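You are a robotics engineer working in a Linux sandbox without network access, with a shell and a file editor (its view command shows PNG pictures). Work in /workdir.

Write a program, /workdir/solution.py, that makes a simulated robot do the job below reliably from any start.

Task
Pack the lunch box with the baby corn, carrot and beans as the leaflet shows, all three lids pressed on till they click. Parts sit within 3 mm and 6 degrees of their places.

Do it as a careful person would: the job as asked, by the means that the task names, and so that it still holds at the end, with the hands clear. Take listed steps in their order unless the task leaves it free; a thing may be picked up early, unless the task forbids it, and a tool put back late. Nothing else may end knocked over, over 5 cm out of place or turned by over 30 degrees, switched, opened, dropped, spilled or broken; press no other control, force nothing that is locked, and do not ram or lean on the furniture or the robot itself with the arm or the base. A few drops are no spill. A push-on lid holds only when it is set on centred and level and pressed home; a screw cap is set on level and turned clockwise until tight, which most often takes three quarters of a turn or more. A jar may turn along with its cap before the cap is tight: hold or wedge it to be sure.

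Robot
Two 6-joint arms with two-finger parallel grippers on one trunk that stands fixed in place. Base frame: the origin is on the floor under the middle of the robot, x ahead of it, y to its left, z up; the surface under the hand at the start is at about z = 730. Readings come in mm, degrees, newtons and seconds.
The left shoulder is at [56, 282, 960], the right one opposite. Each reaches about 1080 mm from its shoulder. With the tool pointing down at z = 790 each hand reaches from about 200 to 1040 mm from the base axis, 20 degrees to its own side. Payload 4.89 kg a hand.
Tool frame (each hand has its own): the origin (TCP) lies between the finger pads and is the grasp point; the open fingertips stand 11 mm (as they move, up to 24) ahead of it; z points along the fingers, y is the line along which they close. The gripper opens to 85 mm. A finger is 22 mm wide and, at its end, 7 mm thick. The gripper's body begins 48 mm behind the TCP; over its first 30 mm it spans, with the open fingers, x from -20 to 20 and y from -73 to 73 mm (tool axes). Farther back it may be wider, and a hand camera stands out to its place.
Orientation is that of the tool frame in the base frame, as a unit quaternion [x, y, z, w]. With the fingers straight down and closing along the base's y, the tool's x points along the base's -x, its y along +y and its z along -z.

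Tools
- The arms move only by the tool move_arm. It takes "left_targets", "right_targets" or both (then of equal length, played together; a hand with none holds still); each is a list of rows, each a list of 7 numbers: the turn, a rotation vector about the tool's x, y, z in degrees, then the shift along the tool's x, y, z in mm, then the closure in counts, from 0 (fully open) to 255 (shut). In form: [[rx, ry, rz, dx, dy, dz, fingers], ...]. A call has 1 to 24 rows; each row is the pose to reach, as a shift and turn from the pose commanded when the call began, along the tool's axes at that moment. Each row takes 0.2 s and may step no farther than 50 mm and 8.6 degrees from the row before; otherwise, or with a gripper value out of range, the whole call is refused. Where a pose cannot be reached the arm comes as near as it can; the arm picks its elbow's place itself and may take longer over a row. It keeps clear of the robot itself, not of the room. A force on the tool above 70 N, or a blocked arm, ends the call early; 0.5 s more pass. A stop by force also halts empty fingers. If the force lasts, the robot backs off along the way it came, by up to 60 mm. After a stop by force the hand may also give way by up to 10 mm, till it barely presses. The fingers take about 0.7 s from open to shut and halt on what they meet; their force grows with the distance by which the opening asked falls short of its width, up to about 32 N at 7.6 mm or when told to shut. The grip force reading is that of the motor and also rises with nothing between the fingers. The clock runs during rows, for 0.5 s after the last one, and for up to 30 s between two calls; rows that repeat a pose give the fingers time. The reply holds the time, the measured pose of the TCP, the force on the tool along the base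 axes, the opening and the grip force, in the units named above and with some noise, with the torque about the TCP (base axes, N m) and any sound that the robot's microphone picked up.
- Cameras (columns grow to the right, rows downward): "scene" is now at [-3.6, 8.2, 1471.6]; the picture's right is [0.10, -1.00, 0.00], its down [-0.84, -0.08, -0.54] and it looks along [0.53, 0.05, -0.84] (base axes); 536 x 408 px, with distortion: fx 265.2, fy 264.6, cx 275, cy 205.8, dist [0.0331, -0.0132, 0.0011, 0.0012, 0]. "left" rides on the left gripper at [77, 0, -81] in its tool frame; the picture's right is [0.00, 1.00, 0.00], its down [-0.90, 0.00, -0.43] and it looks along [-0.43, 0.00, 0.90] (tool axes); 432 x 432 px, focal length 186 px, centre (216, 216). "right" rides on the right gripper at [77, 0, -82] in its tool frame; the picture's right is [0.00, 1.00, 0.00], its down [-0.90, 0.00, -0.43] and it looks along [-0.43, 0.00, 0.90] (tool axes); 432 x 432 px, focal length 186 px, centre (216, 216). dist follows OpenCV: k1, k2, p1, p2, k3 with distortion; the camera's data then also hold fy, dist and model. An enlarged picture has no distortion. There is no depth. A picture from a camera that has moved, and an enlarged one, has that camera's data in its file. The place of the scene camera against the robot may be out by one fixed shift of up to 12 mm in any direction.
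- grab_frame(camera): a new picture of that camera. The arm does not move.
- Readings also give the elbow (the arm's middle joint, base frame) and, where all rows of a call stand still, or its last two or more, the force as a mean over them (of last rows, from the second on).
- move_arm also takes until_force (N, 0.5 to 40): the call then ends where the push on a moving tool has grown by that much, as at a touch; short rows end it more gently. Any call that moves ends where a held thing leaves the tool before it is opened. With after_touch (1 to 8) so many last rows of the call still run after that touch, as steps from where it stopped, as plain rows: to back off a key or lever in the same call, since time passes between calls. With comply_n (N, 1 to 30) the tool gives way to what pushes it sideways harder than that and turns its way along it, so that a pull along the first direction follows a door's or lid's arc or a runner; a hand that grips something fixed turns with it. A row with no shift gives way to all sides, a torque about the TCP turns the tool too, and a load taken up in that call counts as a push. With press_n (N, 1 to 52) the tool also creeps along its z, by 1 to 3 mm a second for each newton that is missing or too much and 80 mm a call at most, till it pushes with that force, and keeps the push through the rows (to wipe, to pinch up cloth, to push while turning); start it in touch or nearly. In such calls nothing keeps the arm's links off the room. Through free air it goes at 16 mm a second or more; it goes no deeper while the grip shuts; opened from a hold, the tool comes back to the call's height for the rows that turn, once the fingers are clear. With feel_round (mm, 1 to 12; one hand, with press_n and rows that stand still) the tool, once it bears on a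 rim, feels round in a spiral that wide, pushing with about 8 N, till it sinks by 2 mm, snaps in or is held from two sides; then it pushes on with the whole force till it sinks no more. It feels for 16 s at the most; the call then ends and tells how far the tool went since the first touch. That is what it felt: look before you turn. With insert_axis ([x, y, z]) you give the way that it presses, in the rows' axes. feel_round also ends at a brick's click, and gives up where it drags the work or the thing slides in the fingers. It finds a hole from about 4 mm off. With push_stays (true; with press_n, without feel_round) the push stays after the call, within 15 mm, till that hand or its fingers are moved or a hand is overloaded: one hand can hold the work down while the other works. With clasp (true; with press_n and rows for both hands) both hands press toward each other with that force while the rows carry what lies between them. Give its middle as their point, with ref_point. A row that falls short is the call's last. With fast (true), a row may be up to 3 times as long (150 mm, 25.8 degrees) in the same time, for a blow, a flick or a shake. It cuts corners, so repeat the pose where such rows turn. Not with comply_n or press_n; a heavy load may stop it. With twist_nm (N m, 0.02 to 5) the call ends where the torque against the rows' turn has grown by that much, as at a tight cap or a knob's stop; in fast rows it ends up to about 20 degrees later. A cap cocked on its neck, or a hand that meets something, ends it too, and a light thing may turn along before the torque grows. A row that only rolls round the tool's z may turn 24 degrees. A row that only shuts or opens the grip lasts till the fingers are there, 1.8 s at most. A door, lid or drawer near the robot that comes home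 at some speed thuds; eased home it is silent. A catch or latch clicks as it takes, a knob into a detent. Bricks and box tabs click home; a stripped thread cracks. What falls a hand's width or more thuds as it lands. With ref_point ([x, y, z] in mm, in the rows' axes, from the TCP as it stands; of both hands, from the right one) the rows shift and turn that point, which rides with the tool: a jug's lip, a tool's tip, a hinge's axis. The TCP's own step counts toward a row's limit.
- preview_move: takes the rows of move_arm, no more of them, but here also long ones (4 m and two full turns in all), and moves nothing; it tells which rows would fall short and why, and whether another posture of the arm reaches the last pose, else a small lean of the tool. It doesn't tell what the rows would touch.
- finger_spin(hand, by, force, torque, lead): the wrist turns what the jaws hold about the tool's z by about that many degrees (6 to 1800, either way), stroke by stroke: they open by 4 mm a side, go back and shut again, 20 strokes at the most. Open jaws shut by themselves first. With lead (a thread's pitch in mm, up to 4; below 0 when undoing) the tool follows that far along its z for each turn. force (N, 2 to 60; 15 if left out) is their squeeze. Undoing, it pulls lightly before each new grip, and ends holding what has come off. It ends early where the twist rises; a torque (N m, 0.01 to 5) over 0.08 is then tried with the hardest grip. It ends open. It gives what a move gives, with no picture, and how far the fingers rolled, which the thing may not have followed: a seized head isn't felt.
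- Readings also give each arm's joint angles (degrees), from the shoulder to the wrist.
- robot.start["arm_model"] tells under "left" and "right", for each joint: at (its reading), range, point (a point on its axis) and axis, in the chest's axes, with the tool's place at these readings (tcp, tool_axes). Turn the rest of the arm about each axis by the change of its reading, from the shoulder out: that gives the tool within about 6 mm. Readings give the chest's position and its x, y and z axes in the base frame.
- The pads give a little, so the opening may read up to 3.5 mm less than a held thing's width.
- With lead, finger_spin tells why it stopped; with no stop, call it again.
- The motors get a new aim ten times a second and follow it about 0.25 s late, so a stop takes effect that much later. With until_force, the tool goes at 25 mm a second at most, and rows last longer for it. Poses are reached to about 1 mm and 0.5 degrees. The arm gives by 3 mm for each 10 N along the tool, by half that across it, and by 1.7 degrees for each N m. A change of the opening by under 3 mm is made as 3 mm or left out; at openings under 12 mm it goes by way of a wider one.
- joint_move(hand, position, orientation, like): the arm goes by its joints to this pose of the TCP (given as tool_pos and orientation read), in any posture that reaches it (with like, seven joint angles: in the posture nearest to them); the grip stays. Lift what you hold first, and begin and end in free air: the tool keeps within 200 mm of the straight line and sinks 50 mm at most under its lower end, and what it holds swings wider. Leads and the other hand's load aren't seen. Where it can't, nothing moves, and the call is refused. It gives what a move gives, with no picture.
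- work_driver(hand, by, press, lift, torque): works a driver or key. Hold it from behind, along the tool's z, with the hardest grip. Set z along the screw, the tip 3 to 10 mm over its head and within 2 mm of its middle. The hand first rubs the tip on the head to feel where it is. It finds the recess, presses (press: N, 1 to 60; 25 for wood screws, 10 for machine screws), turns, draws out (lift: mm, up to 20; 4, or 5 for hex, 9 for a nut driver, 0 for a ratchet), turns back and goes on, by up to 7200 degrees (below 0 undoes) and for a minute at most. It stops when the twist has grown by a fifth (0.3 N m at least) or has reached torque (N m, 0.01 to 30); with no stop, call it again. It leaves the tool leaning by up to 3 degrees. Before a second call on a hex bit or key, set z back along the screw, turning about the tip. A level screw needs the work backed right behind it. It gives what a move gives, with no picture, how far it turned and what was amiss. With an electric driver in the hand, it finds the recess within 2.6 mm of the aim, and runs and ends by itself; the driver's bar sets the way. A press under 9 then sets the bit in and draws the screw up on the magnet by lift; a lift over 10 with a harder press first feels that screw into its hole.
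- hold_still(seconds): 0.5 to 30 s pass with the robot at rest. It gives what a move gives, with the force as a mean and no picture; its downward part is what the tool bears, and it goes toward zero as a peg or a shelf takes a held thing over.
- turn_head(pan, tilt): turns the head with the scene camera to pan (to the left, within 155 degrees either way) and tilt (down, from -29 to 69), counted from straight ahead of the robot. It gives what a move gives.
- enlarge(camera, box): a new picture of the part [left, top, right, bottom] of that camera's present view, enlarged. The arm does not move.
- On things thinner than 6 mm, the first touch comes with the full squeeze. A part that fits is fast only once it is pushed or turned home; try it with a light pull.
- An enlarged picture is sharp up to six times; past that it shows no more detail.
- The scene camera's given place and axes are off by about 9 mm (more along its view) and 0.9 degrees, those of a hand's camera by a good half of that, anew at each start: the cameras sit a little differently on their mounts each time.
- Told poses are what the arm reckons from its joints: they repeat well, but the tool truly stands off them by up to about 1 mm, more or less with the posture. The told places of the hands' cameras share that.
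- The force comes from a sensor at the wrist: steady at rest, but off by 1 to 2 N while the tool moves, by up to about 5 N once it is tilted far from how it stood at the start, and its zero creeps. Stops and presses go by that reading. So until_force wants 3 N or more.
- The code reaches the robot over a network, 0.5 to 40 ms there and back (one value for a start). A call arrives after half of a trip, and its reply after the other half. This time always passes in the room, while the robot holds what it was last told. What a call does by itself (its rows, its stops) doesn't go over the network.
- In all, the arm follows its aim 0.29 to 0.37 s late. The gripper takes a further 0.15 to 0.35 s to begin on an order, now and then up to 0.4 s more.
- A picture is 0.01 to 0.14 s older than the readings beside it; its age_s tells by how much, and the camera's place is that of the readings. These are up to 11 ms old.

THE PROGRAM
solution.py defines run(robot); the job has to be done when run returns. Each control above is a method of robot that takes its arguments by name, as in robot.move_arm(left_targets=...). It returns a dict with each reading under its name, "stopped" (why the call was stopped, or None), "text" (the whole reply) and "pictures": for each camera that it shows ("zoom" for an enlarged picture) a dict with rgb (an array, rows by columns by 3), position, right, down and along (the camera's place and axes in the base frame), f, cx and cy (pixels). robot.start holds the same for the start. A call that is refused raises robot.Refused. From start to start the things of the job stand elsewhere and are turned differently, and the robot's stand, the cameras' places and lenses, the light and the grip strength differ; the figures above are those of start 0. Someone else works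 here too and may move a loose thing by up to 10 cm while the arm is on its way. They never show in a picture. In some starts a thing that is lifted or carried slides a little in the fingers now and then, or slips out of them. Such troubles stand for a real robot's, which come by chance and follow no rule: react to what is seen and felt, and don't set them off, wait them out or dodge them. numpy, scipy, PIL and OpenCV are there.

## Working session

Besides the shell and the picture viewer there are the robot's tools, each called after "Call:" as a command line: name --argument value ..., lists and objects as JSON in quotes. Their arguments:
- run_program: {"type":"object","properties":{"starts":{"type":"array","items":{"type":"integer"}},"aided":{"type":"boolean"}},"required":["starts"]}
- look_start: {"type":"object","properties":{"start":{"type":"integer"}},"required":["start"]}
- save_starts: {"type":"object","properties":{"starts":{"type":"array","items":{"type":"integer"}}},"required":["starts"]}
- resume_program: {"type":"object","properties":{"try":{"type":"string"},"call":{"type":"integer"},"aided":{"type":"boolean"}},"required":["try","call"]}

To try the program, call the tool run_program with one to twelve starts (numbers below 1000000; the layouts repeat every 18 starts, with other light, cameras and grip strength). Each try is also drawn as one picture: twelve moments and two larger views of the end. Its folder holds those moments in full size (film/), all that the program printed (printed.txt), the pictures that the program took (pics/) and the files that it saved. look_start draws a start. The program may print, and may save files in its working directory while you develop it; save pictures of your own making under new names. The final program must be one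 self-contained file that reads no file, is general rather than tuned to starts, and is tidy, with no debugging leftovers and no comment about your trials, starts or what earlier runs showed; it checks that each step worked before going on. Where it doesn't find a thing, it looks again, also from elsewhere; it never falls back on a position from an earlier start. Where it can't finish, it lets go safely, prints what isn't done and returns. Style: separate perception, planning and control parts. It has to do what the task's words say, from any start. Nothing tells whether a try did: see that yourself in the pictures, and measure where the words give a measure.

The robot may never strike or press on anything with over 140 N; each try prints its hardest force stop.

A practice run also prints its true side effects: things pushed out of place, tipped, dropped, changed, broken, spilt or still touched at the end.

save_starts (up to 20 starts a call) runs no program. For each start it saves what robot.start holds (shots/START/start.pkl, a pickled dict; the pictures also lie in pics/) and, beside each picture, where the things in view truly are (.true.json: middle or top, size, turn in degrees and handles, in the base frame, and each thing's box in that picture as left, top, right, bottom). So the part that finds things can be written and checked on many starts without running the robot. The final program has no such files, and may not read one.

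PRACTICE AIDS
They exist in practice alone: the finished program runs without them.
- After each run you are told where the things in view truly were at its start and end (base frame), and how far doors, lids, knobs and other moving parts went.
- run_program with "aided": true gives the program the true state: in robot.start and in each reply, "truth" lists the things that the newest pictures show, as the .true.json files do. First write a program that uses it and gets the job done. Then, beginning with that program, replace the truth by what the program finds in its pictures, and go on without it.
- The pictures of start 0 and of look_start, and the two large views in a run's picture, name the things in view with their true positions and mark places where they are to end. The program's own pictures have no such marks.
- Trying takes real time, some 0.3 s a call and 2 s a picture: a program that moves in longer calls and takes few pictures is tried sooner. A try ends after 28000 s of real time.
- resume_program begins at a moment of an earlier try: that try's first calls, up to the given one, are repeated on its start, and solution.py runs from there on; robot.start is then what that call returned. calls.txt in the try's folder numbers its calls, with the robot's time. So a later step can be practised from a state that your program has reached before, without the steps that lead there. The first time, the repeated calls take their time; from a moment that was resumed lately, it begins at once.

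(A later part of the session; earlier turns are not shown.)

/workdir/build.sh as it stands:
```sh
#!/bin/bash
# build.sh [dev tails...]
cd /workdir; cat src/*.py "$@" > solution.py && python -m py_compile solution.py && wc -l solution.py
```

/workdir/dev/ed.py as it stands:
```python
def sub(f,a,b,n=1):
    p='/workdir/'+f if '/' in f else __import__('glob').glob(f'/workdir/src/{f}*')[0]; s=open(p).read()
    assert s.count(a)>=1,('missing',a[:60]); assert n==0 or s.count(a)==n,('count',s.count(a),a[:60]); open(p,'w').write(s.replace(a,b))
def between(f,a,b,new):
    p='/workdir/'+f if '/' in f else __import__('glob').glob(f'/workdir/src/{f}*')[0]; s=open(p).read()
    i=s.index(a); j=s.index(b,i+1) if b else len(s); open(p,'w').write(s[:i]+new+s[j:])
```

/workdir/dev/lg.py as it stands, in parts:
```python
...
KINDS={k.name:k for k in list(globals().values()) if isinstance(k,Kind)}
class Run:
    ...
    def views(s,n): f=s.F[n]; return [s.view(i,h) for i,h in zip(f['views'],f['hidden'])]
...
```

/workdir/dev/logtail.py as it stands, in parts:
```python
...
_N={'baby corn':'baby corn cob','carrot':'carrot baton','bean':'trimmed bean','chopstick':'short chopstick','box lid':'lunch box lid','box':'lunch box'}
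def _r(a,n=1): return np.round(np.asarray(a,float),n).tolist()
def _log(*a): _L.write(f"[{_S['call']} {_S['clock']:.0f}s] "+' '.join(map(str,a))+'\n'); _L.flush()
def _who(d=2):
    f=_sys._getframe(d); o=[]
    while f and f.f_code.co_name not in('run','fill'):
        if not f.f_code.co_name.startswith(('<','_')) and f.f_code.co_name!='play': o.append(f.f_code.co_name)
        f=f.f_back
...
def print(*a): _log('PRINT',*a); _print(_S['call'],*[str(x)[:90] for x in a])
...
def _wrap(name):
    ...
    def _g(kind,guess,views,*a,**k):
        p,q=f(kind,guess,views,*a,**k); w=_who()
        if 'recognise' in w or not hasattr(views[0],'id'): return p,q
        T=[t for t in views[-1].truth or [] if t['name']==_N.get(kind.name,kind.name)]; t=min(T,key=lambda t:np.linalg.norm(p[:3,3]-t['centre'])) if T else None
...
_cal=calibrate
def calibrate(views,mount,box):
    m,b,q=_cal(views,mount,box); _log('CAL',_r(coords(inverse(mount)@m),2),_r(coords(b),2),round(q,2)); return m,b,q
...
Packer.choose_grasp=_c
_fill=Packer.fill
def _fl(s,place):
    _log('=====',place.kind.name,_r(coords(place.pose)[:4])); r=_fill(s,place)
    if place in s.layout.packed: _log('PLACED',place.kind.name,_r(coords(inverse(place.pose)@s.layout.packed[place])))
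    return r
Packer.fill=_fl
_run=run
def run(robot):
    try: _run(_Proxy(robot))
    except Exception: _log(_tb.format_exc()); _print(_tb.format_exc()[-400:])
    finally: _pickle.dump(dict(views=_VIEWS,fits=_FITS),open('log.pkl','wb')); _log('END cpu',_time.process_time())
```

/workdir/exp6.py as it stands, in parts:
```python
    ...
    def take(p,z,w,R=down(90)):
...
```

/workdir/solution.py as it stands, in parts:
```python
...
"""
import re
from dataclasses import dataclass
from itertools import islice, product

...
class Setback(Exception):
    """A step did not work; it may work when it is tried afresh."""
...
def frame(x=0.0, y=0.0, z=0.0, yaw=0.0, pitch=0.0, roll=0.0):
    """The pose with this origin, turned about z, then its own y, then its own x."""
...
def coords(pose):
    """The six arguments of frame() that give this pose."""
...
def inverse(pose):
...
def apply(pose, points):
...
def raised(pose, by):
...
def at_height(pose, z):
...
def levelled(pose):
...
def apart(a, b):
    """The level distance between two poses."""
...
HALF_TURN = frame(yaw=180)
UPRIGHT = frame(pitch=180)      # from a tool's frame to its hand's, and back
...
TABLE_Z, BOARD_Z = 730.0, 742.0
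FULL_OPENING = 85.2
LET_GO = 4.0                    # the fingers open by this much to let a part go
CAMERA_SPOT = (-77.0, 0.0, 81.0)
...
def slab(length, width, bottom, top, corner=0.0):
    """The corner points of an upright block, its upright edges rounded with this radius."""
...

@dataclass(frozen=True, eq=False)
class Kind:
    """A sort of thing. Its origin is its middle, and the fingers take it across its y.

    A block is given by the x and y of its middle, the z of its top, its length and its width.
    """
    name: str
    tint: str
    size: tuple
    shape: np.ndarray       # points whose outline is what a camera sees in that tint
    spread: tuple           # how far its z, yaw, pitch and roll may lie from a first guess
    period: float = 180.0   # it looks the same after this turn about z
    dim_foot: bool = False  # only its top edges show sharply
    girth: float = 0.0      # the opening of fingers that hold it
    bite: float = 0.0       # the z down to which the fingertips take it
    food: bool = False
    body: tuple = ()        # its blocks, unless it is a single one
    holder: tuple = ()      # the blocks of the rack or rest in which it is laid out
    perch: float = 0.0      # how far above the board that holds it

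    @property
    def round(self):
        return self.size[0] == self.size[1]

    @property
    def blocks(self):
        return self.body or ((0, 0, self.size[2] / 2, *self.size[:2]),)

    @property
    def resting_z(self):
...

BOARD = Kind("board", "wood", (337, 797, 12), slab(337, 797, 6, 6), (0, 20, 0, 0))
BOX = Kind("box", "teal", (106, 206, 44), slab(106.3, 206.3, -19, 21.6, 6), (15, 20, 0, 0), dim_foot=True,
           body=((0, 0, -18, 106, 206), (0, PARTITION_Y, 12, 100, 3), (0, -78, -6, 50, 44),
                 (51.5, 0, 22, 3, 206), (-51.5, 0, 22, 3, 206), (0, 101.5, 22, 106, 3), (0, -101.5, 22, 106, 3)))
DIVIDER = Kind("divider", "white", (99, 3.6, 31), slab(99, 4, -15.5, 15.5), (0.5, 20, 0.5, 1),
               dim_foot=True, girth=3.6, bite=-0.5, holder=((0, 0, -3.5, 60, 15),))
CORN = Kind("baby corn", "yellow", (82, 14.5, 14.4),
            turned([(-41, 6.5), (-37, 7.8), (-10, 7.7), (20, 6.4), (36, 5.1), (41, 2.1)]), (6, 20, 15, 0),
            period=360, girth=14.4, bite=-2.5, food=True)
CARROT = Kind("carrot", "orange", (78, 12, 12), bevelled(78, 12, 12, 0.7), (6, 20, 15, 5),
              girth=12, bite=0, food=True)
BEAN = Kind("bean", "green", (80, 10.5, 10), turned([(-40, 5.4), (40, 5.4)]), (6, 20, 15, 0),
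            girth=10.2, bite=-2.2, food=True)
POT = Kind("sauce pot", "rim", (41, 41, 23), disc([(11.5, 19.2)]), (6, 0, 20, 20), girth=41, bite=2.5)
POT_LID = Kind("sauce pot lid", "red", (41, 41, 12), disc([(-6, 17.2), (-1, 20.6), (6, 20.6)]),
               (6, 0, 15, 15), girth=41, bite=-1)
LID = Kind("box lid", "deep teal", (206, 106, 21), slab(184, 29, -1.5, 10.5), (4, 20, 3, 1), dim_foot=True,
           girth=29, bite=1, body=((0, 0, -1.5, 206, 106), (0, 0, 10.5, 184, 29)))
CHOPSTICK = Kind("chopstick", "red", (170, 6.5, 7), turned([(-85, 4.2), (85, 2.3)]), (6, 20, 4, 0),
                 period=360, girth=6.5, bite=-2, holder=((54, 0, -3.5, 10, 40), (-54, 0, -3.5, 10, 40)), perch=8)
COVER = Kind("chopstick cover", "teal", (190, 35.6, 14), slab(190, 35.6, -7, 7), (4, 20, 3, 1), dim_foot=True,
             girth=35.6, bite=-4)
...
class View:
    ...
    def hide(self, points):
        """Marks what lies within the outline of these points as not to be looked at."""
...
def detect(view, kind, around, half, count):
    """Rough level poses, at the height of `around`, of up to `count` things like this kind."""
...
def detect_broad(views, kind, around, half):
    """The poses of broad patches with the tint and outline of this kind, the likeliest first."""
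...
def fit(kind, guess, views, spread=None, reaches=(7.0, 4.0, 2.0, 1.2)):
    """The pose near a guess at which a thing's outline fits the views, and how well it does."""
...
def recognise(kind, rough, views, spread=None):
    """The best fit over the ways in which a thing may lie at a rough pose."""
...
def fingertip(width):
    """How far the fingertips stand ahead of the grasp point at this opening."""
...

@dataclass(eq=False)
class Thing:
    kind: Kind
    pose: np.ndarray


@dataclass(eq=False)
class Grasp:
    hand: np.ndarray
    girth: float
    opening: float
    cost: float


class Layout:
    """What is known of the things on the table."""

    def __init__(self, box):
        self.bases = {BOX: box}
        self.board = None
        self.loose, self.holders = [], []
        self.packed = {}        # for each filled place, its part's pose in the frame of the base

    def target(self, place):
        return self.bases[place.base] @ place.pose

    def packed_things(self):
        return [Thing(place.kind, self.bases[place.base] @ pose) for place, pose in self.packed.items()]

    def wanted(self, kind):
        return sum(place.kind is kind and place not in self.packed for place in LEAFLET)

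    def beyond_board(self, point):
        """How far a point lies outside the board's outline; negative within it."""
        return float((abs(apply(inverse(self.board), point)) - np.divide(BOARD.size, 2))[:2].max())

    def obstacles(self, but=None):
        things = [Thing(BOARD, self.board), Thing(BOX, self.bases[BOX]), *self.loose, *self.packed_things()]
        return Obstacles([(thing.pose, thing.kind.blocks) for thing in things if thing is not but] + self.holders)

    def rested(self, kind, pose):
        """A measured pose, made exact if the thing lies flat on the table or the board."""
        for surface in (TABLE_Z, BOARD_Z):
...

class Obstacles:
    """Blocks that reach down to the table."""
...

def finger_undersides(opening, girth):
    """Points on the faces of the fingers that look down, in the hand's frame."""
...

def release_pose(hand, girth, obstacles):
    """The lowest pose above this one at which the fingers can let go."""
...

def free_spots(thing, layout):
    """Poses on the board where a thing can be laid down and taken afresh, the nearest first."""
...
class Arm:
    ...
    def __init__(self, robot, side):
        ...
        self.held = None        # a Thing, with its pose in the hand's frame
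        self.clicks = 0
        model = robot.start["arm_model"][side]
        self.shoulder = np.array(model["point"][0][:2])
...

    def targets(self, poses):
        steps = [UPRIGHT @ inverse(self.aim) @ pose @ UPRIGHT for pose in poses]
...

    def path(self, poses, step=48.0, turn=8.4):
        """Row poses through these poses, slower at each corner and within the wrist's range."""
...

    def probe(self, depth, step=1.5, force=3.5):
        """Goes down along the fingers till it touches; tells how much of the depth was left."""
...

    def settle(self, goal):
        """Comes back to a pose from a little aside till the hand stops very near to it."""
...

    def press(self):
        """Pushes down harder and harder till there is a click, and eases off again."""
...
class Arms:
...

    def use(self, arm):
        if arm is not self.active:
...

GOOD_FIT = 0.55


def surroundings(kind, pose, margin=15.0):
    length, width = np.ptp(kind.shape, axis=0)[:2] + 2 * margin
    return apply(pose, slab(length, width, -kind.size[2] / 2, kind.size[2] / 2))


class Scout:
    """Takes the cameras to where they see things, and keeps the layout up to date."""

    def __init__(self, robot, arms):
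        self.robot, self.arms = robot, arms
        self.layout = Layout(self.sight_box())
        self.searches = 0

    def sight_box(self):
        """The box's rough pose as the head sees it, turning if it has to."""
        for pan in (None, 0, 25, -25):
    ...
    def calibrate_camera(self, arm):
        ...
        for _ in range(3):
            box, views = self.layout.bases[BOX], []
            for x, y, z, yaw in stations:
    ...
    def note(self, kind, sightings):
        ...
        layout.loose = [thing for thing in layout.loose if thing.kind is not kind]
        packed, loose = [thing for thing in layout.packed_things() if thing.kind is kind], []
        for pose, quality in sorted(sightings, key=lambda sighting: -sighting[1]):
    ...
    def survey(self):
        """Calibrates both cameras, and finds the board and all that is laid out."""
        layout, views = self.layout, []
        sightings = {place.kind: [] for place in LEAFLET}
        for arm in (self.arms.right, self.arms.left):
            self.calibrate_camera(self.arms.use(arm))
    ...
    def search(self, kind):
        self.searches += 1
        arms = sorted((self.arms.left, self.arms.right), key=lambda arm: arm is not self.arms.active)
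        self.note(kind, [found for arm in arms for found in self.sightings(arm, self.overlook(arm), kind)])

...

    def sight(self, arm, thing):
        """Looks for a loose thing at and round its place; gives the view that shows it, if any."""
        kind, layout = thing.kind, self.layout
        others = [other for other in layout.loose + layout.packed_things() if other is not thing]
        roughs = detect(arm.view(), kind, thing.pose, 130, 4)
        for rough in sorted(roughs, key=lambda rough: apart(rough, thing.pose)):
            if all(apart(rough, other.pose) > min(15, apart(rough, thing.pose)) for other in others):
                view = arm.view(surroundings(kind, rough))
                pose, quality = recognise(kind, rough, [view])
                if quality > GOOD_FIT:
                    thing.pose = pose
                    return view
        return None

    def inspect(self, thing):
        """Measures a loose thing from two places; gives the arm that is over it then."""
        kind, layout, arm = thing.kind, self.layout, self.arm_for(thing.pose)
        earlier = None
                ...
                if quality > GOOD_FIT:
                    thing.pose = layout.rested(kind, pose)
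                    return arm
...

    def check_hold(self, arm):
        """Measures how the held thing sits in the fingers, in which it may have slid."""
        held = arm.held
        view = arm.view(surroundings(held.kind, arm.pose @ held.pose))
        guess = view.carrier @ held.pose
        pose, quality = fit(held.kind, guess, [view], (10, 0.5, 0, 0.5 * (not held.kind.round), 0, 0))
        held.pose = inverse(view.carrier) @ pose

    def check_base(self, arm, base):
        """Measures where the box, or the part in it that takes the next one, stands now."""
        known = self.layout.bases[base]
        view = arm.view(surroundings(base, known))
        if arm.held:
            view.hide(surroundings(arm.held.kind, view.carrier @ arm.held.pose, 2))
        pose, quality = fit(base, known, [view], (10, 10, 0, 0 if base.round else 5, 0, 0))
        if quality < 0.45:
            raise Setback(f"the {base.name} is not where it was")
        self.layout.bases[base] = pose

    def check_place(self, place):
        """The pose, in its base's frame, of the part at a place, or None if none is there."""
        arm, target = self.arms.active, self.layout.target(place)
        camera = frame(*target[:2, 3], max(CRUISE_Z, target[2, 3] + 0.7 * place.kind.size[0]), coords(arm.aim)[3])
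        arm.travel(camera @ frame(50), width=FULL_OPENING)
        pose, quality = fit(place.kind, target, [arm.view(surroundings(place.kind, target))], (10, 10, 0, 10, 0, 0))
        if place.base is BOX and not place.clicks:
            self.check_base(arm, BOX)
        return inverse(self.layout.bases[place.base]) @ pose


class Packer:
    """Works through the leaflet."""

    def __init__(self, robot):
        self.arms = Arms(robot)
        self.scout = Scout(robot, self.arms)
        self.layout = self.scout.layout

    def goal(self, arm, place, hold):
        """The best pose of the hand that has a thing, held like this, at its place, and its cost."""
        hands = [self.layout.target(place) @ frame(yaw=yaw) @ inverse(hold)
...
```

View /workdir/tmp/a.png

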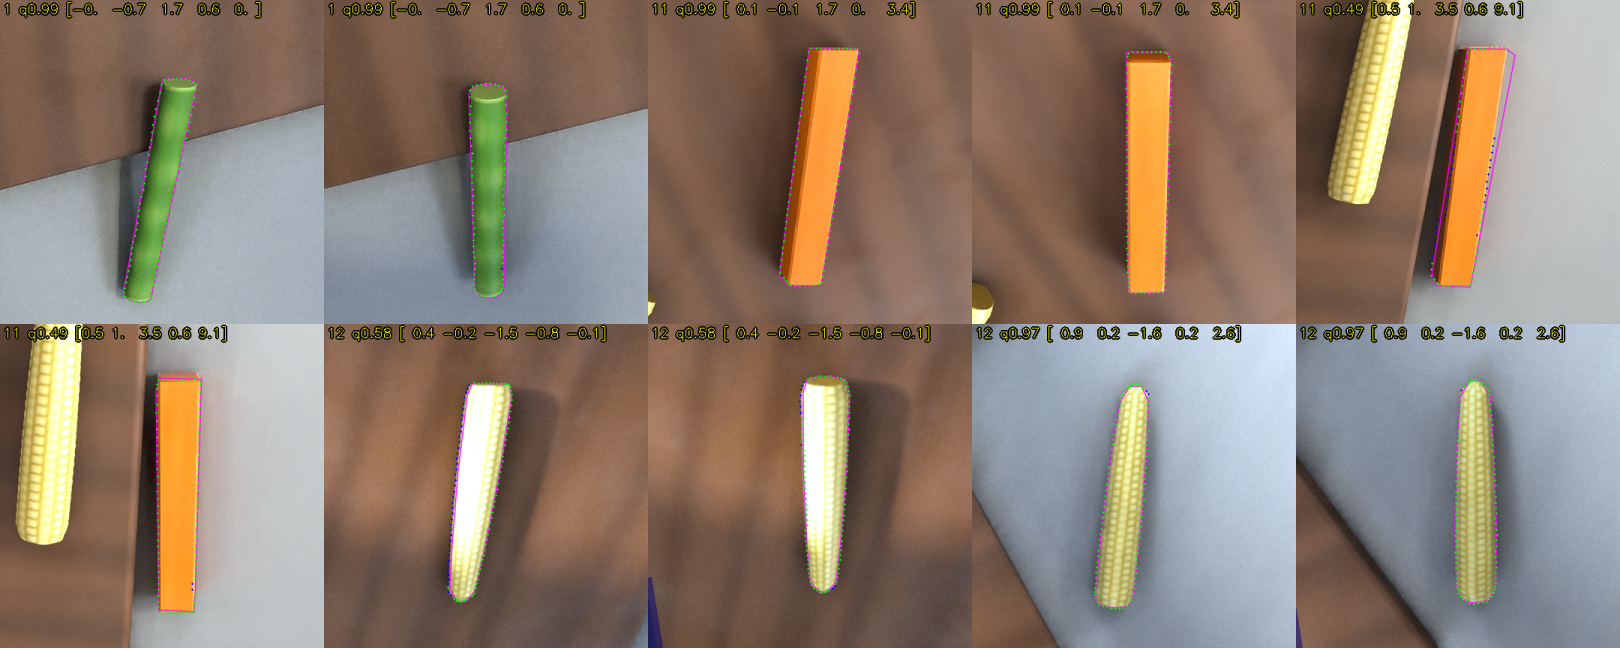

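```bash
cd /workdir/dev; cp -r ../src ../tmp/src_before_rows; cat > e3.py <<'EOF'
from ed import *
# ---- parts
sub('05','''    food: bool = False
''','''    food: bool = False
    rolls: bool = False     # its section is an octagon
''')
between('05','''    @property
    def blocks(self):''','''    @property
    def resting_z''','''    def width_at(self, z):
        return min(self.girth, np.sqrt(2) * self.girth - 2 * z) if self.rolls else self.girth

    @property
    def blocks(self):
        if self.rolls:
            return [(0, 0, z, self.size[0], self.width_at(z)) for z in np.linspace(0.2, 0.5, 4) * self.girth]
        return self.body or [(0, 0, self.size[2] / 2, *self.size[:2])]

''')
sub('05','girth=14.4, bite=-2.5, food=True)','girth=14.4, bite=-2.5, food=True, rolls=True)')
sub('05','girth=10.2, bite=-2.2, food=True)','girth=10.2, bite=-2.2, food=True, rolls=True)')
sub('05','girth=6.5, bite=-2,','girth=6.5, bite=-4.5,')
between('05','''@dataclass(frozen=True, eq=False)
class Place:''',None,'''@dataclass(frozen=True, eq=False)
class Place:
    """Where the leaflet puts a part: in the frame of the box, or of the part at its base."""
    kind: Kind
    pose: np.ndarray
    vantage: tuple          # the shift of the hand from there at which it sees both part and place
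    entry: float = 0.0      # the depth to which it is guided in; a part without one is laid in a row
    clicks: bool = False
    base: "Place" = None


def row(kind, middle, pitch):
    """Three pieces side by side on the box's floor; the middle one goes in last."""
    return [Place(kind, frame(0, middle + side * pitch, kind.size[2] / 2 - 18), (0, 0, 65))
            for side in (1, -1, 0)]


POT_PLACE = Place(POT, frame(0, -78, -6.5, yaw=-90), (-45, 0, 85), entry=40)
LID_PLACE = Place(LID, frame(z=27.5, yaw=90), (0, 120, 30), entry=6, clicks=True)
LEAFLET = [
    *(Place(DIVIDER, frame(0, y, -2.5), (35, 0, 75), entry=40) for y in (40, -10)),
    *row(CORN, 70.9, 17.2), *row(CARROT, 14.8, 14.0), *row(BEAN, -32.6, 12.4),
    POT_PLACE,
    Place(POT_LID, frame(z=12.5), (55, 0, 45), entry=22, clicks=True, base=POT_PLACE),
    LID_PLACE,
    *(Place(CHOPSTICK, frame(0, y, 3.5, yaw=180), (0, 35, 50), base=LID_PLACE) for y in (4.7, -4.7)),
    Place(COVER, frame(z=6.5), (0, 95, 30), entry=12, clicks=True, base=LID_PLACE),
]
''')
# ---- perception
sub('10','''def calibrate(views''','''def find_row(view, kind, middle):
    """The poses of the pieces that lie flat, side by side, round a pose; the plainest first."""
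    askew = np.degrees(kind.girth / kind.size[0])
    fits = [fit(kind, middle @ frame(0, y, 0, yaw), [view], (10, 10, 0, 15, 0, 0), (6.0, 3.0, 1.2))
            for y in np.linspace(-1.5, 1.5, 9) * kind.girth for yaw in (0, askew, -askew)]
    poses = []
    for pose, quality in sorted(fits, key=lambda f: -f[1]):
        if quality > 0.3 and all(abs((inverse(other) @ pose)[1, 3]) > 0.75 * kind.girth for other in poses):
            poses.append(pose)
    return [pose for pose in poses if fit(kind, pose, [view], (5, 5, 8, 2, 0, 0))[0][2, 3] < pose[2, 3] + 5.5]


def calibrate(views''')
# ---- planning
between('20','class Layout:','    def wanted','''@dataclass(eq=False)
class Stroke:
    """A sideways move of the hand that shifts a piece, from beside it or bearing on its top."""
    start: np.ndarray
    end: np.ndarray
    opening: float
    bears: bool = False


class Layout:
    """What is known of the things on the table."""

    def __init__(self, box):
        self.box, self.board = box, None
        self.loose, self.holders = [], []
        self.packed = {}        # for each filled place, its part's pose in the box's frame

    @property
    def shell(self):
        return SHUT_BOX if LID_PLACE in self.packed else BOX

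    def target(self, place):
        return self.box @ self.packed.get(place.base, frame()) @ place.pose

    def part_at(self, place):
        return Thing(place.kind, self.box @ self.packed[place])

    def pack(self, place, pose):
        self.packed[place] = inverse(self.box) @ pose

    def unpack(self, place):
        self.loose.append(self.part_at(place))
        del self.packed[place]

    def error(self, place):
        """The pose of a packed part in the frame of its place."""
        return inverse(self.target(place)) @ self.part_at(place).pose

    def things(self, but=None):
        return ([thing for thing in self.loose if thing is not but]
                + [self.part_at(place) for place in self.packed if place is not but])

    def filled(self, kind):
        return [place for place in LEAFLET if place.kind is kind and place in self.packed]

    def middle(self, kind):
        return np.mean([self.target(place) for place in LEAFLET if place.kind is kind], axis=0)

''')
between('20','    def obstacles(self','class Obstacles','''    def obstacles(self, but=None):
        things = [Thing(BOARD, self.board), Thing(BOX, self.box), *self.things(but)]
        return Obstacles([(thing.pose, thing.kind.blocks) for thing in things] + self.holders)


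''')
sub('20','''def finger_undersides(''','''def surroundings(kind, pose, margin=15.0):
    length, width, height = kind.size
    return apply(pose, slab(length + 2 * margin, width + 2 * margin, -height / 2, height / 2))


def rested(kind, pose):
    """A measured pose, made exact if the thing lies flat on the table, the board or its holder."""
    heights = surroundings(kind, pose, 0)[:4, 2]
    for surface in (TABLE_Z, BOARD_Z, BOARD_Z + kind.perch):
        if abs(heights.mean() - surface) < 2.7 and np.ptp(heights) < 6:
            return at_height(levelled(pose), surface + kind.size[2] / 2)
    return pose


def finger_undersides(''')
between('20','def release_pose','def free_spots','''def plan_release(hand, girth, place, layout):
    """Where to let a piece go that the fingers cannot take right down to its place in a row.

    One that rolls is let go nearer to the row's middle, if the fingers get lower there.
    """
    obstacles = layout.obstacles()
    fingers = np.vstack([finger_undersides(width, girth) for width in (girth, girth + LET_GO)])
    to_middle = (layout.middle(place.kind) - layout.target(place))[:3, 3]
    pitch = np.linalg.norm(to_middle)
    leeway = min(pitch, 2 * pitch - girth - PUSH_GAP) if layout.filled(place.kind) else pitch
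    options = []
    for shift in np.arange(0, max(leeway * place.kind.rolls, 0) + 0.1, 0.5):
        pose = frame(*to_middle * shift / max(pitch, 1)) @ hand
        while obstacles.clearance(apply(pose, fingers)) < 1.3:
            pose = raised(pose, 0.5)
        options.append((pose[2, 3] + shift / 2, pose))
    return min(options, key=lambda option: option[0])[1]


def sideways_errors(kind, error):
    """How far the two ends of a piece lie to the side of its place."""
    return apply(error, [(side * kind.size[0] / 3, 0, 0) for side in (1, -1)])[:, 1]


def misfit(error):
    """A part's error as a share of what the task allows."""
    x, y, _, yaw, _, _ = coords(error)
    return max(np.hypot(x, y) / 3, abs(yaw) / 6)


def plan_push(place, layout):
    """The stroke with which one finger's pad slides a piece to its place, if there is room."""
    kind, obstacles = place.kind, layout.obstacles(but=place)
    front, back = sideways_errors(kind, layout.error(place))
    way = -np.sign(front + back)
    along = kind.size[0] / 3 * way * (back - front) / (abs(front) + abs(back))
    heading = frame(along, yaw=90 - 90 * way)
    first, last = layout.part_at(place).pose @ heading, layout.target(place) @ heading
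    shares = np.linspace(0, 1, 3 + int(apart(first, last) / 3))[:, None, None]
    best, best_score = None, -np.inf
    for tip, gap, roll, opening in product(np.linspace(-1.5, kind.size[2] / 2 - 1.6, 5), (2, 1.2, 0.6),
                                           (0, 7, 14), range(25, 86, 5)):
        pad = frame(0, -kind.width_at(tip) / 2, tip, roll=roll) @ frame(0, opening / 2, fingertip(opening))
        start, end = first @ frame(0, -gap) @ pad, last @ pad
        a, b = (apply(hand, finger_undersides(opening, opening)) for hand in (start, end))
        score = min(obstacles.clearance(a), gap) - tip / 8 - roll / 30
        if score > best_score:
            room = min(obstacles.clearance((a + (b - a) * shares).reshape(-1, 3)), gap)
            score = room - tip / 8 - roll / 30
            if room > 0.5 and score > best_score:
                best, best_score = Stroke(start, end, opening), score
    return best


def plan_roll(place, layout):
    """The stroke with which the fingertips roll a piece over by one face toward its place."""
    kind, obstacles, opening = place.kind, layout.obstacles(but=place), 14
    way = -np.sign(layout.error(place)[1, 3])
    for lead in np.arange(4, 9, 0.5):
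        start = layout.part_at(place).pose @ frame(-4, way * lead, kind.size[2] / 2 + fingertip(opening), 90 * way)
        if kind.rolls and obstacles.clearance(apply(raised(start, 2), finger_undersides(opening, opening))) > 1.2:
            return Stroke(start, start @ frame(0.83 * kind.girth), opening, bears=True)
    return None


def plan_nudge(kind, layout, fussy):
    """The next stroke that tidies a row, if one is called for and can be made."""
    for place in sorted(layout.filled(kind), key=lambda place: -misfit(layout.error(place))):
        error = layout.error(place)
        _, aside, _, yaw, _, _ = abs(coords(error))
        if aside > 2.1 or yaw > 4.2 or (fussy and abs(sideways_errors(kind, error)).max() > 1.2):
            stroke = plan_push(place, layout) or (aside > 2.4 and plan_roll(place, layout))
            if stroke:
                return stroke
    return None


''')
sub('20','''@dataclass(eq=False)
class Thing:''','''PUSH_GAP = 10.0         # a finger gets down between two pieces that lie this far apart


@dataclass(eq=False)
class Thing:''')
# ---- control
between('30','    def targets(self','    def path(self','''    def handiest(self, pose):
        """This pose or its half turn, whichever the wrist comes to more easily."""
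        return min(pose, pose @ HALF_TURN, key=lambda hand: self.strain(hand)
                   + abs(self.wrist_turn(hand) - self.wrist_turn(self.aim)) / 180)

    def targets(self, poses):
        rows, last = [], np.zeros(3)
        for pose in poses:
            step = UPRIGHT @ inverse(self.aim) @ pose @ UPRIGHT
            turn = Rotation.from_matrix(step[:3, :3]).as_rotvec(degrees=True)
            if np.linalg.norm(turn - last) > 180:
                turn *= 1 - 360 / np.linalg.norm(turn)
            rows.append([*turn.tolist(), *step[:3, 3].tolist(), self.counts])
            last = turn
        return {f"{self.side}_targets": rows}

''')
between('30','    def probe(self','    def settle(self','''    def take(self, thing):
        self.held, self.held_width = thing, self.width

    def let_go(self, by=LET_GO):
        self.held = None
        self.grip(self.width + by)

    def probe(self, depth, step=1.5, force=3.5):
        """Goes straight down till it touches; tells how much of the depth was left."""
        floor = self.aim[2, 3] - depth
        depths = np.linspace(0, depth, int(max(np.ceil(depth / step), 1)) + 1)[1:]
        self.play([raised(self.aim, -down) for down in depths], until_force=force)
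        return self.pose[2, 3] - floor

''')
sub('30','''        self.clicks = 0
''','''        self.held_width = 0.0
        self.clicks = 0
''')
sub('30','''    def press(self):''','''    def sweep(self, stroke):
        """Makes a stroke, unless the fingers do not get down to where it begins."""
        turn = inverse(stroke.start) @ self.handiest(stroke.start)
        self.travel(raised(stroke.start @ turn, 45), width=stroke.opening)
        turn = frame(0, (self.width - stroke.opening) / 2) @ turn
        start, end = stroke.start @ turn, stroke.end @ turn
        self.settle(raised(start, 45))
        if self.probe(41, step=3) > 2:
            return
        self.probe(4 + 3 * stroke.bears, step=1, force=3)
        short = self.pose[2, 3] - start[2, 3]
        self.play([raised(self.aim, -0.3 if stroke.bears else 0.8 * (short > 0.8))])
        self.play(self.path([at_height(end, self.aim[2, 3])], step=1.5, turn=2), until_force=8)
        for _ in range(2):
            if apart(self.pose, end) > 0.45:
                self.play([frame(*np.clip((end - self.pose)[:2, 3], -1, 1)) @ self.aim])
        if not stroke.bears:
            self.play([frame(*-0.8 * stroke.end[:2, 1]) @ self.aim])

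    def press(self):''')
sub('30','''    def use(self, arm):''','''    @property
    def idle(self):
        return self.right if self.active is self.left else self.left

    def use(self, arm):''')
sub('00','import re\n','import re\nfrom collections import Counter\n')
# ---- task
between('40','def surroundings','class Scout','')
sub('40','self.layout.bases[BOX]','self.layout.box',0)
sub('40','layout.bases[BOX]','layout.box',0)
sub('40','[thing for thing in layout.packed_things() if thing.kind is kind], []','[layout.part_at(place) for place in layout.filled(kind)], []')
sub('40','''        arms = sorted((self.arms.left, self.arms.right), key=lambda arm: arm is not self.arms.active)
''','''        arms = self.arms.active, self.arms.idle
''')
sub('40','layout.rested(kind, pose)','rested(kind, pose)')
between('40','    def sight(self, arm, thing)','    def inspect','''    def sight(self, arm, thing):
        """Looks for a loose thing at and round its place; gives the view that shows it, if any."""
        def unclaimed(pose):
            return all(apart(pose, other.pose) > np.clip(apart(pose, thing.pose), 4 * (other.kind is kind), 15)
                       for other in self.layout.things(but=thing) if other.kind is kind)

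        kind = thing.kind
        roughs = sorted(detect(arm.view(), kind, thing.pose, 130, 4), key=lambda rough: apart(rough, thing.pose))
        for rough in filter(unclaimed, roughs + [levelled(thing.pose)]):
            view = arm.view(surroundings(kind, rough))
            pose, quality = recognise(kind, rough, [view])
            if quality > GOOD_FIT and unclaimed(pose):
                thing.pose = pose
                return view
        return None

''')
sub('40','4 * (other.kind is kind)','4')
between('40','    def check_hold(self',None,'''    def check_hold(self, arm):
        """Measures how far along the fingers the held thing sits; tells whether it sits well."""
        held = arm.held
        view = arm.view(surroundings(held.kind, arm.pose @ held.pose))
        spread = (10, 0.5, 0, 0.5 * (not held.kind.round), 0, 0)
        pose, quality = fit(held.kind, view.carrier @ held.pose, [view], spread)
        held.pose = inverse(view.carrier) @ pose
        return quality > FAIR_FIT and well_held(held)

    def measure(self, kind, pose):
        """Where a level thing stands that is expected at this pose, or None if it is not there."""
        arm = self.arms.active
        view = arm.view(surroundings(kind, pose))
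        if arm.held:
            view.hide(surroundings(arm.held.kind, view.carrier @ arm.held.pose, 2))
        pose, quality = fit(kind, pose, [view], (10, 10, 0, 0 if kind.round else 5, 0, 0))
        return pose if quality > FAIR_FIT else None

    def find_box(self):
        """Looks for the box from high up, with a hand that is free."""
        layout, worker = self.layout, self.arms.active
        arm = self.arms.use(self.arms.idle if worker.held else worker)
        for side in (0, 1, -1):
            arm.travel(frame(layout.box[0, 3] + 50, layout.box[1, 3] + 70 * side, 1020), width=FULL_OPENING)
            boxes = detect_broad([arm.view()], layout.shell, layout.box, 130)
            if boxes:
                box = at_height(boxes[0], BOX.resting_z)
                layout.box = box if box[:3, 0] @ layout.box[:3, 0] > 0 else box @ HALF_TURN
                break
        self.arms.use(worker)

    def check_base(self, place):
        """Measures where the box stands now, and the part in it that takes this one."""
        layout = self.layout
        box = self.measure(layout.shell, layout.box)
        if box is None:
            self.find_box()
            raise Setback("the box is not where it was")
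        layout.box = box
        if place.base:
            base = self.measure(place.base.kind, layout.part_at(place.base).pose)
            if base is None:
                raise Setback(f"the {place.base.kind.name} is not where it was")
            layout.pack(place.base, base)

    def look_down_on(self, kind, target):
        """Takes the camera to one place above a target after another."""
        arm = self.arms.active
        above = arm.handiest(at_height(target, max(CRUISE_Z, target[2, 3] + 0.7 * kind.size[0])))
        for shift in [(50, 0, 0), (75, 12, 25), (45, -12, 45)]:
            arm.travel(above @ frame(*shift), width=FULL_OPENING)
            yield arm

    def check_part(self, place):
        """Makes sure that a part that was guided in sits at its place."""
        layout, kind = self.layout, place.kind
        for _ in self.look_down_on(kind, layout.target(place)):
            if not place.base:
                self.check_base(place)
            pose = self.measure(kind, layout.target(place))
            if pose is not None:
                layout.pack(place, pose)
                if misfit(layout.error(place)) < 1 + place.clicks:
                    return
        layout.unpack(place)
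        raise Setback(f"the {kind.name} is not at its place")

    def check_row(self, kind):
        """Measures how the pieces of a row lie, and makes sure that all are there."""
        layout = self.layout
        places = layout.filled(kind)
        for arm in self.look_down_on(kind, layout.middle(kind)):
            self.check_base(places[0])
            middle = layout.middle(kind)
            poses = find_row(arm.view(surroundings(kind, middle, 2 * kind.girth)), kind, middle)[:len(places)]
            if len(poses) == len(places):
                break
        found = sorted(places[:len(poses)], key=lambda place: layout.target(place)[:3, 3] @ middle[:3, 1])
        for place, pose in zip(found, sorted(poses, key=lambda pose: pose[:3, 3] @ middle[:3, 1])):
            layout.pack(place, pose)
        for place in places[len(poses):]:
            layout.unpack(place)
        if len(poses) < len(places):
            raise Setback(f"a {kind.name} does not lie in its row")


class Packer:
    """Works through the leaflet."""

    def __init__(self, robot):
        self.arms = Arms(robot)
        self.scout = Scout(robot, self.arms)
        self.layout = self.scout.layout
        self.checked = set()

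    def left_to_do(self):
        self.checked &= set(self.layout.packed)
        return [place for place in LEAFLET if place not in self.checked]

    def goal(self, arm, place, hold):
        """The best pose of the hand that has a thing, held like this, at its place, and its cost."""
        hands = [self.layout.target(place) @ frame(yaw=yaw) @ inverse(hold)
                 for yaw in np.arange(0, 360, place.kind.period)]
        costs = [arm.strain(hand) + apart(hand @ frame(*CAMERA_SPOT), self.layout.box) / 100 for hand in hands]
        return hands[np.argmin(costs)], min(costs)

    def choose_grasp(self, arm, thing, place):
        def cost(grasp):
            goal, effort = self.goal(arm, place, hold_of(thing, grasp.hand))
            swing = abs(arm.wrist_turn(goal) - arm.wrist_turn(grasp.hand))
            return grasp.cost + arm.strain(grasp.hand) + min(effort, 20) + swing / 400

        for grasp in sorted(plan_grasps(thing, self.layout), key=cost)[:60]:
            if cost(grasp) < np.inf and arm.can_reach(raised(grasp.hand, 70), grasp.hand):
                return grasp
        raise Setback(f"the fingers cannot get at the {thing.kind.name}")

    def fetch(self, place):
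        thing = self.scout.choose(place)
        arm = self.scout.inspect(thing)
        grasp = self.choose_grasp(arm, thing, place)
        arm.travel(raised(grasp.hand, 28), width=grasp.opening)
        if arm.probe(28, step=4, force=5) > 2:
            raise Setback(f"the fingers met something on the way to the {thing.kind.name}")
        arm.grip(grasp.girth - (4.5 if thing.kind.food else 12))
        if abs(arm.width - grasp.girth) > 1.5 + 0.15 * min(grasp.girth, 20):
            arm.grip(grasp.opening)
            raise Setback(f"the fingers missed the {thing.kind.name}")
        self.layout.loose.remove(thing)
        arm.take(Thing(thing.kind, hold_of(thing, arm.pose)))

    def lay_aside(self, arm):
        """Lays the held thing on a free part of the board."""
        held = arm.held
        for spot in islice(free_spots(Thing(held.kind, arm.aim @ held.pose), self.layout), 20):
            hand = levelled(spot @ inverse(levelled(held.pose)))
            lowest = surroundings(held.kind, hand @ held.pose, 0)[:, 2].min()
            hand = raised(hand, BOARD_Z - min(lowest, hand[2, 3] - fingertip(arm.width) - 2))
            if arm.strain(hand) < np.inf and arm.can_reach(at_height(hand, CRUISE_Z), hand):
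                arm.travel(raised(hand, 25))
                arm.probe(25.5, step=2.5)
                self.layout.loose.append(Thing(held.kind, spot))
                arm.let_go(10)
                return
        raise Setback(f"there is no room to lay the {held.kind.name} down")

    def seat(self, arm, place, goal):
        """Guides the held part down into its place."""
        hover, slack = raised(goal, place.entry + 5), 3.5 if place.clicks else 2.2
        arm.move(hover)
        arm.settle(hover)
        for radius in (0, 1.0, 1.5, 2.2):
            if radius:
                arm.rub(radius)
            arm.probe(arm.aim[2, 3] - goal[2, 3] + 1)
            if arm.pose[2, 3] - goal[2, 3] < slack:
                return
        raise Setback(f"the {place.kind.name} does not go in")

    def lower(self, arm, place, goal):
        """Takes the held piece as far down toward its place in a row as the fingers can go."""
        release = plan_release(goal, arm.width, place, self.layout)
        arm.move(at_height(release, arm.aim[2, 3]), at_height(release, max(release[2, 3] + 12, 825)))
        arm.settle(arm.aim)
        if arm.probe(arm.aim[2, 3] - release[2, 3], step=3) > 3:
            raise Setback(f"something is in the way of the {place.kind.name}")

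    def put(self, arm, place):
        if well_held(arm.held):
            vantage = levelled(self.goal(arm, place, arm.held.pose)[0]) @ frame(*place.vantage)
            arm.travel(at_height(vantage, max(vantage[2, 3], CRUISE_Z)))
        if not (well_held(arm.held) and self.scout.check_hold(arm)):
            self.lay_aside(arm)
            raise Setback(f"the {place.kind.name} has to be taken afresh")
        self.scout.check_base(place)
        goal = self.goal(arm, place, arm.held.pose)[0]
        if place.entry:
            arm.move(at_height(goal, arm.aim[2, 3]))
            self.seat(arm, place, goal)
        else:
            self.lower(arm, place, goal)
        self.layout.pack(place, self.layout.target(place))
        arm.let_go()

    def tidy(self, kind):
        """Nudges the pieces of a row till they lie at their places."""
        for nudges in range(12):
            self.scout.check_row(kind)
            stroke = plan_nudge(kind, self.layout, fussy=nudges < 5 and self.layout.wanted(kind) > 0)
            if not stroke:
                return
            self.arms.active.sweep(stroke)
        self.scout.check_row(kind)

    def press_home(self, place):
        """Presses a lid, in its middle and then toward its ends, till it clicks."""
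        arm, kind, opening = self.arms.active, place.kind, 20
        for along in (0, 0) if kind.round else (0, 0.3, -0.3):
            if arm.clicks:
                return
            top = self.layout.part_at(place).pose @ frame(along * kind.size[0], 0, kind.size[2] / 2)
            arm.travel(arm.handiest(raised(top, fingertip(opening) + 14)), width=opening)
            if arm.probe(16, step=2) > 6.5:
                break
            arm.press()
        if not arm.clicks:
            self.layout.unpack(place)
            raise Setback(f"the {kind.name} did not click")

    def check(self, place):
        if place.entry:
            self.scout.check_part(place)
        else:
            self.tidy(place.kind)

    def review(self):
        """Goes over all that is in the box once more before it is shut."""
        for place in list(self.layout.packed):
            if place is not POT_PLACE and (place.entry or place is self.layout.filled(place.kind)[0]):
                self.check(place)

    def fill(self, place):
        if place not in self.layout.packed:
            if not self.arms.active.held:
                if place is LID_PLACE:
                    self.review()
                self.fetch(place)
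            self.arms.active.clicks = 0
            self.put(self.arms.active, place)
        self.check(place)
        if place.clicks:
            self.press_home(place)
        self.checked.add(place)

    def recover(self, keep_hold):
        """Lifts the hand clear after a setback, and notes it if the load is gone."""
        arm = self.arms.active
        arm.play([arm.aim] * 3)
        if arm.held and arm.width < arm.held_width - 2:
            kind, pose = arm.held.kind, levelled(arm.pose @ arm.held.pose)
            self.layout.loose.append(Thing(kind, at_height(pose, BOARD_Z + kind.size[2] / 2)))
            arm.held = None
        arm.move(at_height(arm.aim, max(arm.aim[2, 3], CRUISE_Z)))
        if arm.held and not keep_hold:
            self.lay_aside(arm)

    def pack(self):
        self.scout.survey()
        setbacks, upset = Counter(), False
        while self.left_to_do():
            place = self.left_to_do()[0]
            try:
                if upset:
                    self.recover(keep_hold=setbacks[place] % 2)
                upset = False
                self.fill(place)
            except Setback as setback:
                setbacks[place] += 1
                upset = True
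                if setbacks[place] > MOST_SETBACKS:
                    raise
                print(f"Trying again: {setback}")

    def withdraw(self):
        """Lays down what is still held and takes the hand out of the way."""
        for step in (lambda: self.recover(keep_hold=False), self.arms.park):
            try:
                step()
            except Setback as setback:
                print(f"While withdrawing: {setback}")

    def report(self):
        undone = [place.kind.name for place in self.left_to_do()]
        undone += [f"{place.kind.name} (lies off its place)" for place in self.checked
                   if not place.clicks and misfit(self.layout.error(place)) > 1]
        print("Not done: " + ", ".join(undone) if undone else "The lunch box is packed and all three lids clicked.")


def run(robot):
    packer = Packer(robot)
    try:
        packer.pack()
    except (Setback, robot.Refused) as trouble:
        print(f"Giving up: {trouble}")
    packer.withdraw()
    packer.report()
''')
sub('40','GOOD_FIT = 0.55\n','GOOD_FIT, FAIR_FIT = 0.55, 0.42\nMOST_SETBACKS = 5\n')
sub('40','Layout(self.sight_box())','Layout()')
sub('40','''        layout, views = self.layout, []
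''','''        layout, views = self.layout, []
        layout.box = self.sight_box()
''')
sub('20','''    def __init__(self, box):
        self.box, self.board = box, None''','''    def __init__(self):
        self.box = self.board = None''')
between('dev/logtail.py','_fill=Packer.fill','_run=run','''_fill=Packer.fill
def _fl(s,place):
    _log('=====',place.kind.name,_r(coords(place.pose)[:4])); r=_fill(s,place)
    _log('PLACED',place.kind.name,_r(coords(s.layout.error(place))))
Packer.fill=_fl
_pn=plan_nudge
def plan_nudge(kind,layout,fussy):
    k=_pn(kind,layout,fussy); T=[t for t in _S['truth'] or [] if t['name']==_N.get(kind.name) and apart(frame(*t['centre']),layout.middle(kind))<40]
    _log('ROW',kind.name,f'v{len(_VIEWS)-1}',[_r(coords(layout.error(p))[[0,1,3]]) for p in layout.filled(kind)],'true',[(_r(apply(inverse(layout.middle(kind)),t['centre'])),t['yaw'],t['tilt']) for t in T],*([('ROLL' if k.bears else 'PUSH'),k.opening,_r(coords(k.start)),_r(coords(k.end))] if k else [])); return k
_pr=plan_release
def plan_release(hand,*a):
    p=_pr(hand,*a); _log('RELEASE',_r(p[:3,3]-hand[:3,3])); return p
''')
sub('dev/logtail.py',"if 'recognise' in w or","if 'recognise' in w or ('find_row' in w and len(a)>1) or")
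sub('dev/logtail.py',"not in('run','fill')","not in('run','fill','pack')")
EOF
python e3.py && cd .. && ./build.sh dev/logtail.py && python -m pyflakes solution.py 2>/dev/null | head; cd dev; python - <<'EOF'
from lg import *
import time
R=Run('017_start8')
for n in (213,221,230,236,238):
    f=R.F[n]; b=frame(573,-20,764); print(n,*[(coords(p)[[0,1,3]],round(q,2)) for p,q in (fit(SHUT_BOX,b,R.views(n),(10,10,0,5,0,0)),fit(LID,b@LID_PLACE.pose,R.views(n),(10,10,0,5,0,0)))])
for s in (2,4,8,11):
  R=Run(f'017_start{s}')
  for n,f in enumerate(R.F):
    k=KINDS[f['kind']]
    if f['who'].endswith('check_place') and (k.food or k is CHOPSTICK):
        L=Layout(); L.box=R.F[n+1]['pose'] if k.food else frame(573,-20,764); L.packed[LID_PLACE]=LID_PLACE.pose; m=L.middle(k); t=time.time(); v=R.views(n)[0]; P=find_row(v,k,m)
        print(s,n,k.name,[(coords(inverse(m)@p)[[0,1,3]].round(1).tolist(),*[(round(float(a[2,3]-p[2,3]),1),round(float(q),2)) for a,q in [fit(k,p,[v],(5,5,8,2,0,0))]]) for p in P],round(time.time()-t,1))
EOF
```

```text
1558 solution.py
213 (array([572.97, -19.94,   0.1 ]), np.float64(1.0)) (array([572.94, -19.98,  90.09]), np.float64(1.0))
221 (array([573.49, -20.16,   0.18]), np.float64(1.0)) (array([573.38, -20.06,  90.17]), np.float64(0.92))
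230 (array([573.49, -20.33,   0.19]), np.float64(1.0)) (array([573.37, -20.23,  90.18]), np.float64(0.91))
236 (array([572.54, -19.3 ,   0.2 ]), np.float64(0.94)) (array([572.94, -19.43,  90.21]), np.float64(0.88))
238 (array([572.91, -19.37,   0.22]), np.float64(0.97)) (array([573.27, -19.49,  90.23]), np.float64(0.87))
2 124 baby corn [([-0.9, 15.5, -0.5], (-1.5, 0.96))] 0.2
2 131 baby corn [([-0.8, 16.0, -0.7], (-0.4, 1.0)), ([0.6, -19.4, -1.6], (-0.7, 0.98))] 0.3
2 138 baby corn [([0.6, -19.3, -1.5], (0.1, 0.98)), ([-0.8, 15.8, -0.7], (0.2, 0.83)), ([0.4, -0.0, -0.1], (0.1, 0.83))] 0.3
2 145 carrot [([0.4, 14.3, 0.5], (2.2, 1.0))] 0.2
2 152 carrot [([0.9, -14.2, -0.7], (2.0, 1.0)), ([0.2, 14.4, -0.1], (1.4, 0.94))] 0.3
2 168 carrot [([0.8, -14.4, -0.5], (1.5, 1.0)), ([-0.1, 1.0, -0.2], (1.7, 1.0)), ([0.2, 14.5, 0.5], (1.4, 1.0))] 0.3
2 175 bean [([-0.3, 12.8, 0.3], (0.8, 0.95))] 0.3
2 182 bean [([0.8, -12.2, 0.4], (-0.3, 0.98)), ([-0.1, 12.7, 0.5], (1.0, 1.0))] 0.3
2 189 bean [([0.7, -12.2, 0.4], (0.6, 1.0)), ([0.1, 0.3, 0.0], (0.3, 1.0)), ([-0.2, 12.9, 0.7], (1.2, 0.96))] 0.3
4 132 baby corn [([-0.6, 16.7, -6.2], (-1.5, 0.98))] 0.2
4 139 baby corn [([-1.3, -16.7, 0.3], (0.9, 0.98)), ([-0.7, 16.4, -6.5], (-0.5, 0.98))] 0.3
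4 146 baby corn [([-0.6, 16.6, -6.4], (0.7, 0.95)), ([-1.2, -16.9, 1.3], (-0.5, 0.61)), ([-1.1, -2.3, -2.9], (-1.0, 0.64))] 0.4
4 153 carrot [([-0.1, 15.4, -0.1], (2.2, 1.0)), ([0.0, -25.7, -0.0], (-0.0, 0.39))] 0.3
4 163 carrot [([0.4, -13.2, 0.3], (2.5, 1.0)), ([-0.0, 15.6, 0.0], (1.5, 1.0)), ([0.4, -22.2, -0.0], (1.0, 0.46))] 0.4
4 170 carrot [([0.9, 1.3, 0.4], (2.0, 1.0)), ([-0.1, 15.6, 0.2], (1.8, 1.0)), ([0.4, -13.6, 0.4], (2.3, 1.0))] 0.3
4 177 bean [([0.1, 12.8, 0.6], (0.6, 0.98))] 0.2
4 184 bean [([0.2, -12.4, 0.2], (0.6, 1.0)), ([-0.0, 12.9, 0.4], (1.2, 0.96))] 0.3
4 194 bean [([0.3, -12.3, 0.4], (1.1, 1.0)), ([0.8, 1.2, 0.4], (1.1, 1.0)), ([0.0, 12.9, 0.6], (1.3, 0.98))] 0.3
8 137 baby corn [([-1.0, 16.5, -1.0], (-1.6, 0.98))] 0.3
8 144 baby corn [([-1.1, 16.6, -1.3], (-0.6, 0.99)), ([-0.3, -22.0, -0.9], (-0.9, 0.94))] 0.3
8 151 baby corn [([-1.1, 16.6, -1.3], (-0.4, 1.0)), ([0.9, -3.1, -2.0], (-1.5, 0.98)), ([-0.4, -21.9, -0.9], (-1.0, 0.92))] 0.4
8 158 carrot [([0.2, 14.1, -0.0], (2.4, 1.0)), ([-0.0, -25.6, -0.1], (0.0, 0.39))] 0.2
8 165 carrot [([-0.2, -13.3, -0.2], (2.2, 1.0)), ([0.2, 14.1, -0.1], (1.3, 1.0))] 0.3
8 172 carrot [([0.1, 0.5, 0.3], (2.2, 1.0)), ([0.1, 14.5, 0.0], (1.8, 1.0)), ([-0.2, -13.5, -0.2], (1.9, 1.0))] 0.4
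8 179 bean [([0.1, 12.5, 0.1], (0.4, 0.93))] 0.2
8 186 bean [([0.1, 12.4, -0.3], (0.8, 0.95)), ([0.5, -12.9, -0.1], (0.3, 0.91))] 0.4
8 193 bean [([0.3, 0.6, 0.3], (1.4, 1.0)), ([0.6, -12.8, 0.2], (0.8, 0.9)), ([0.1, 12.5, -0.1], (0.9, 0.88))] 0.4
8 222 chopstick [([2.2, -4.6, -1.5], (0.6, 0.96))] 0.2
8 231 chopstick [([2.3, 4.2, -1.9], (0.8, 0.89)), ([2.1, -4.9, -1.4], (0.9, 0.86))] 0.3
11 137 baby corn [([-0.1, 0.5, 8.4], (-0.5, 0.99))] 0.3
11 150 baby corn [([-0.8, 0.4, -3.2], (0.1, 0.98)), ([-2.7, -21.9, -1.8], (0.9, 0.95))] 0.3
```

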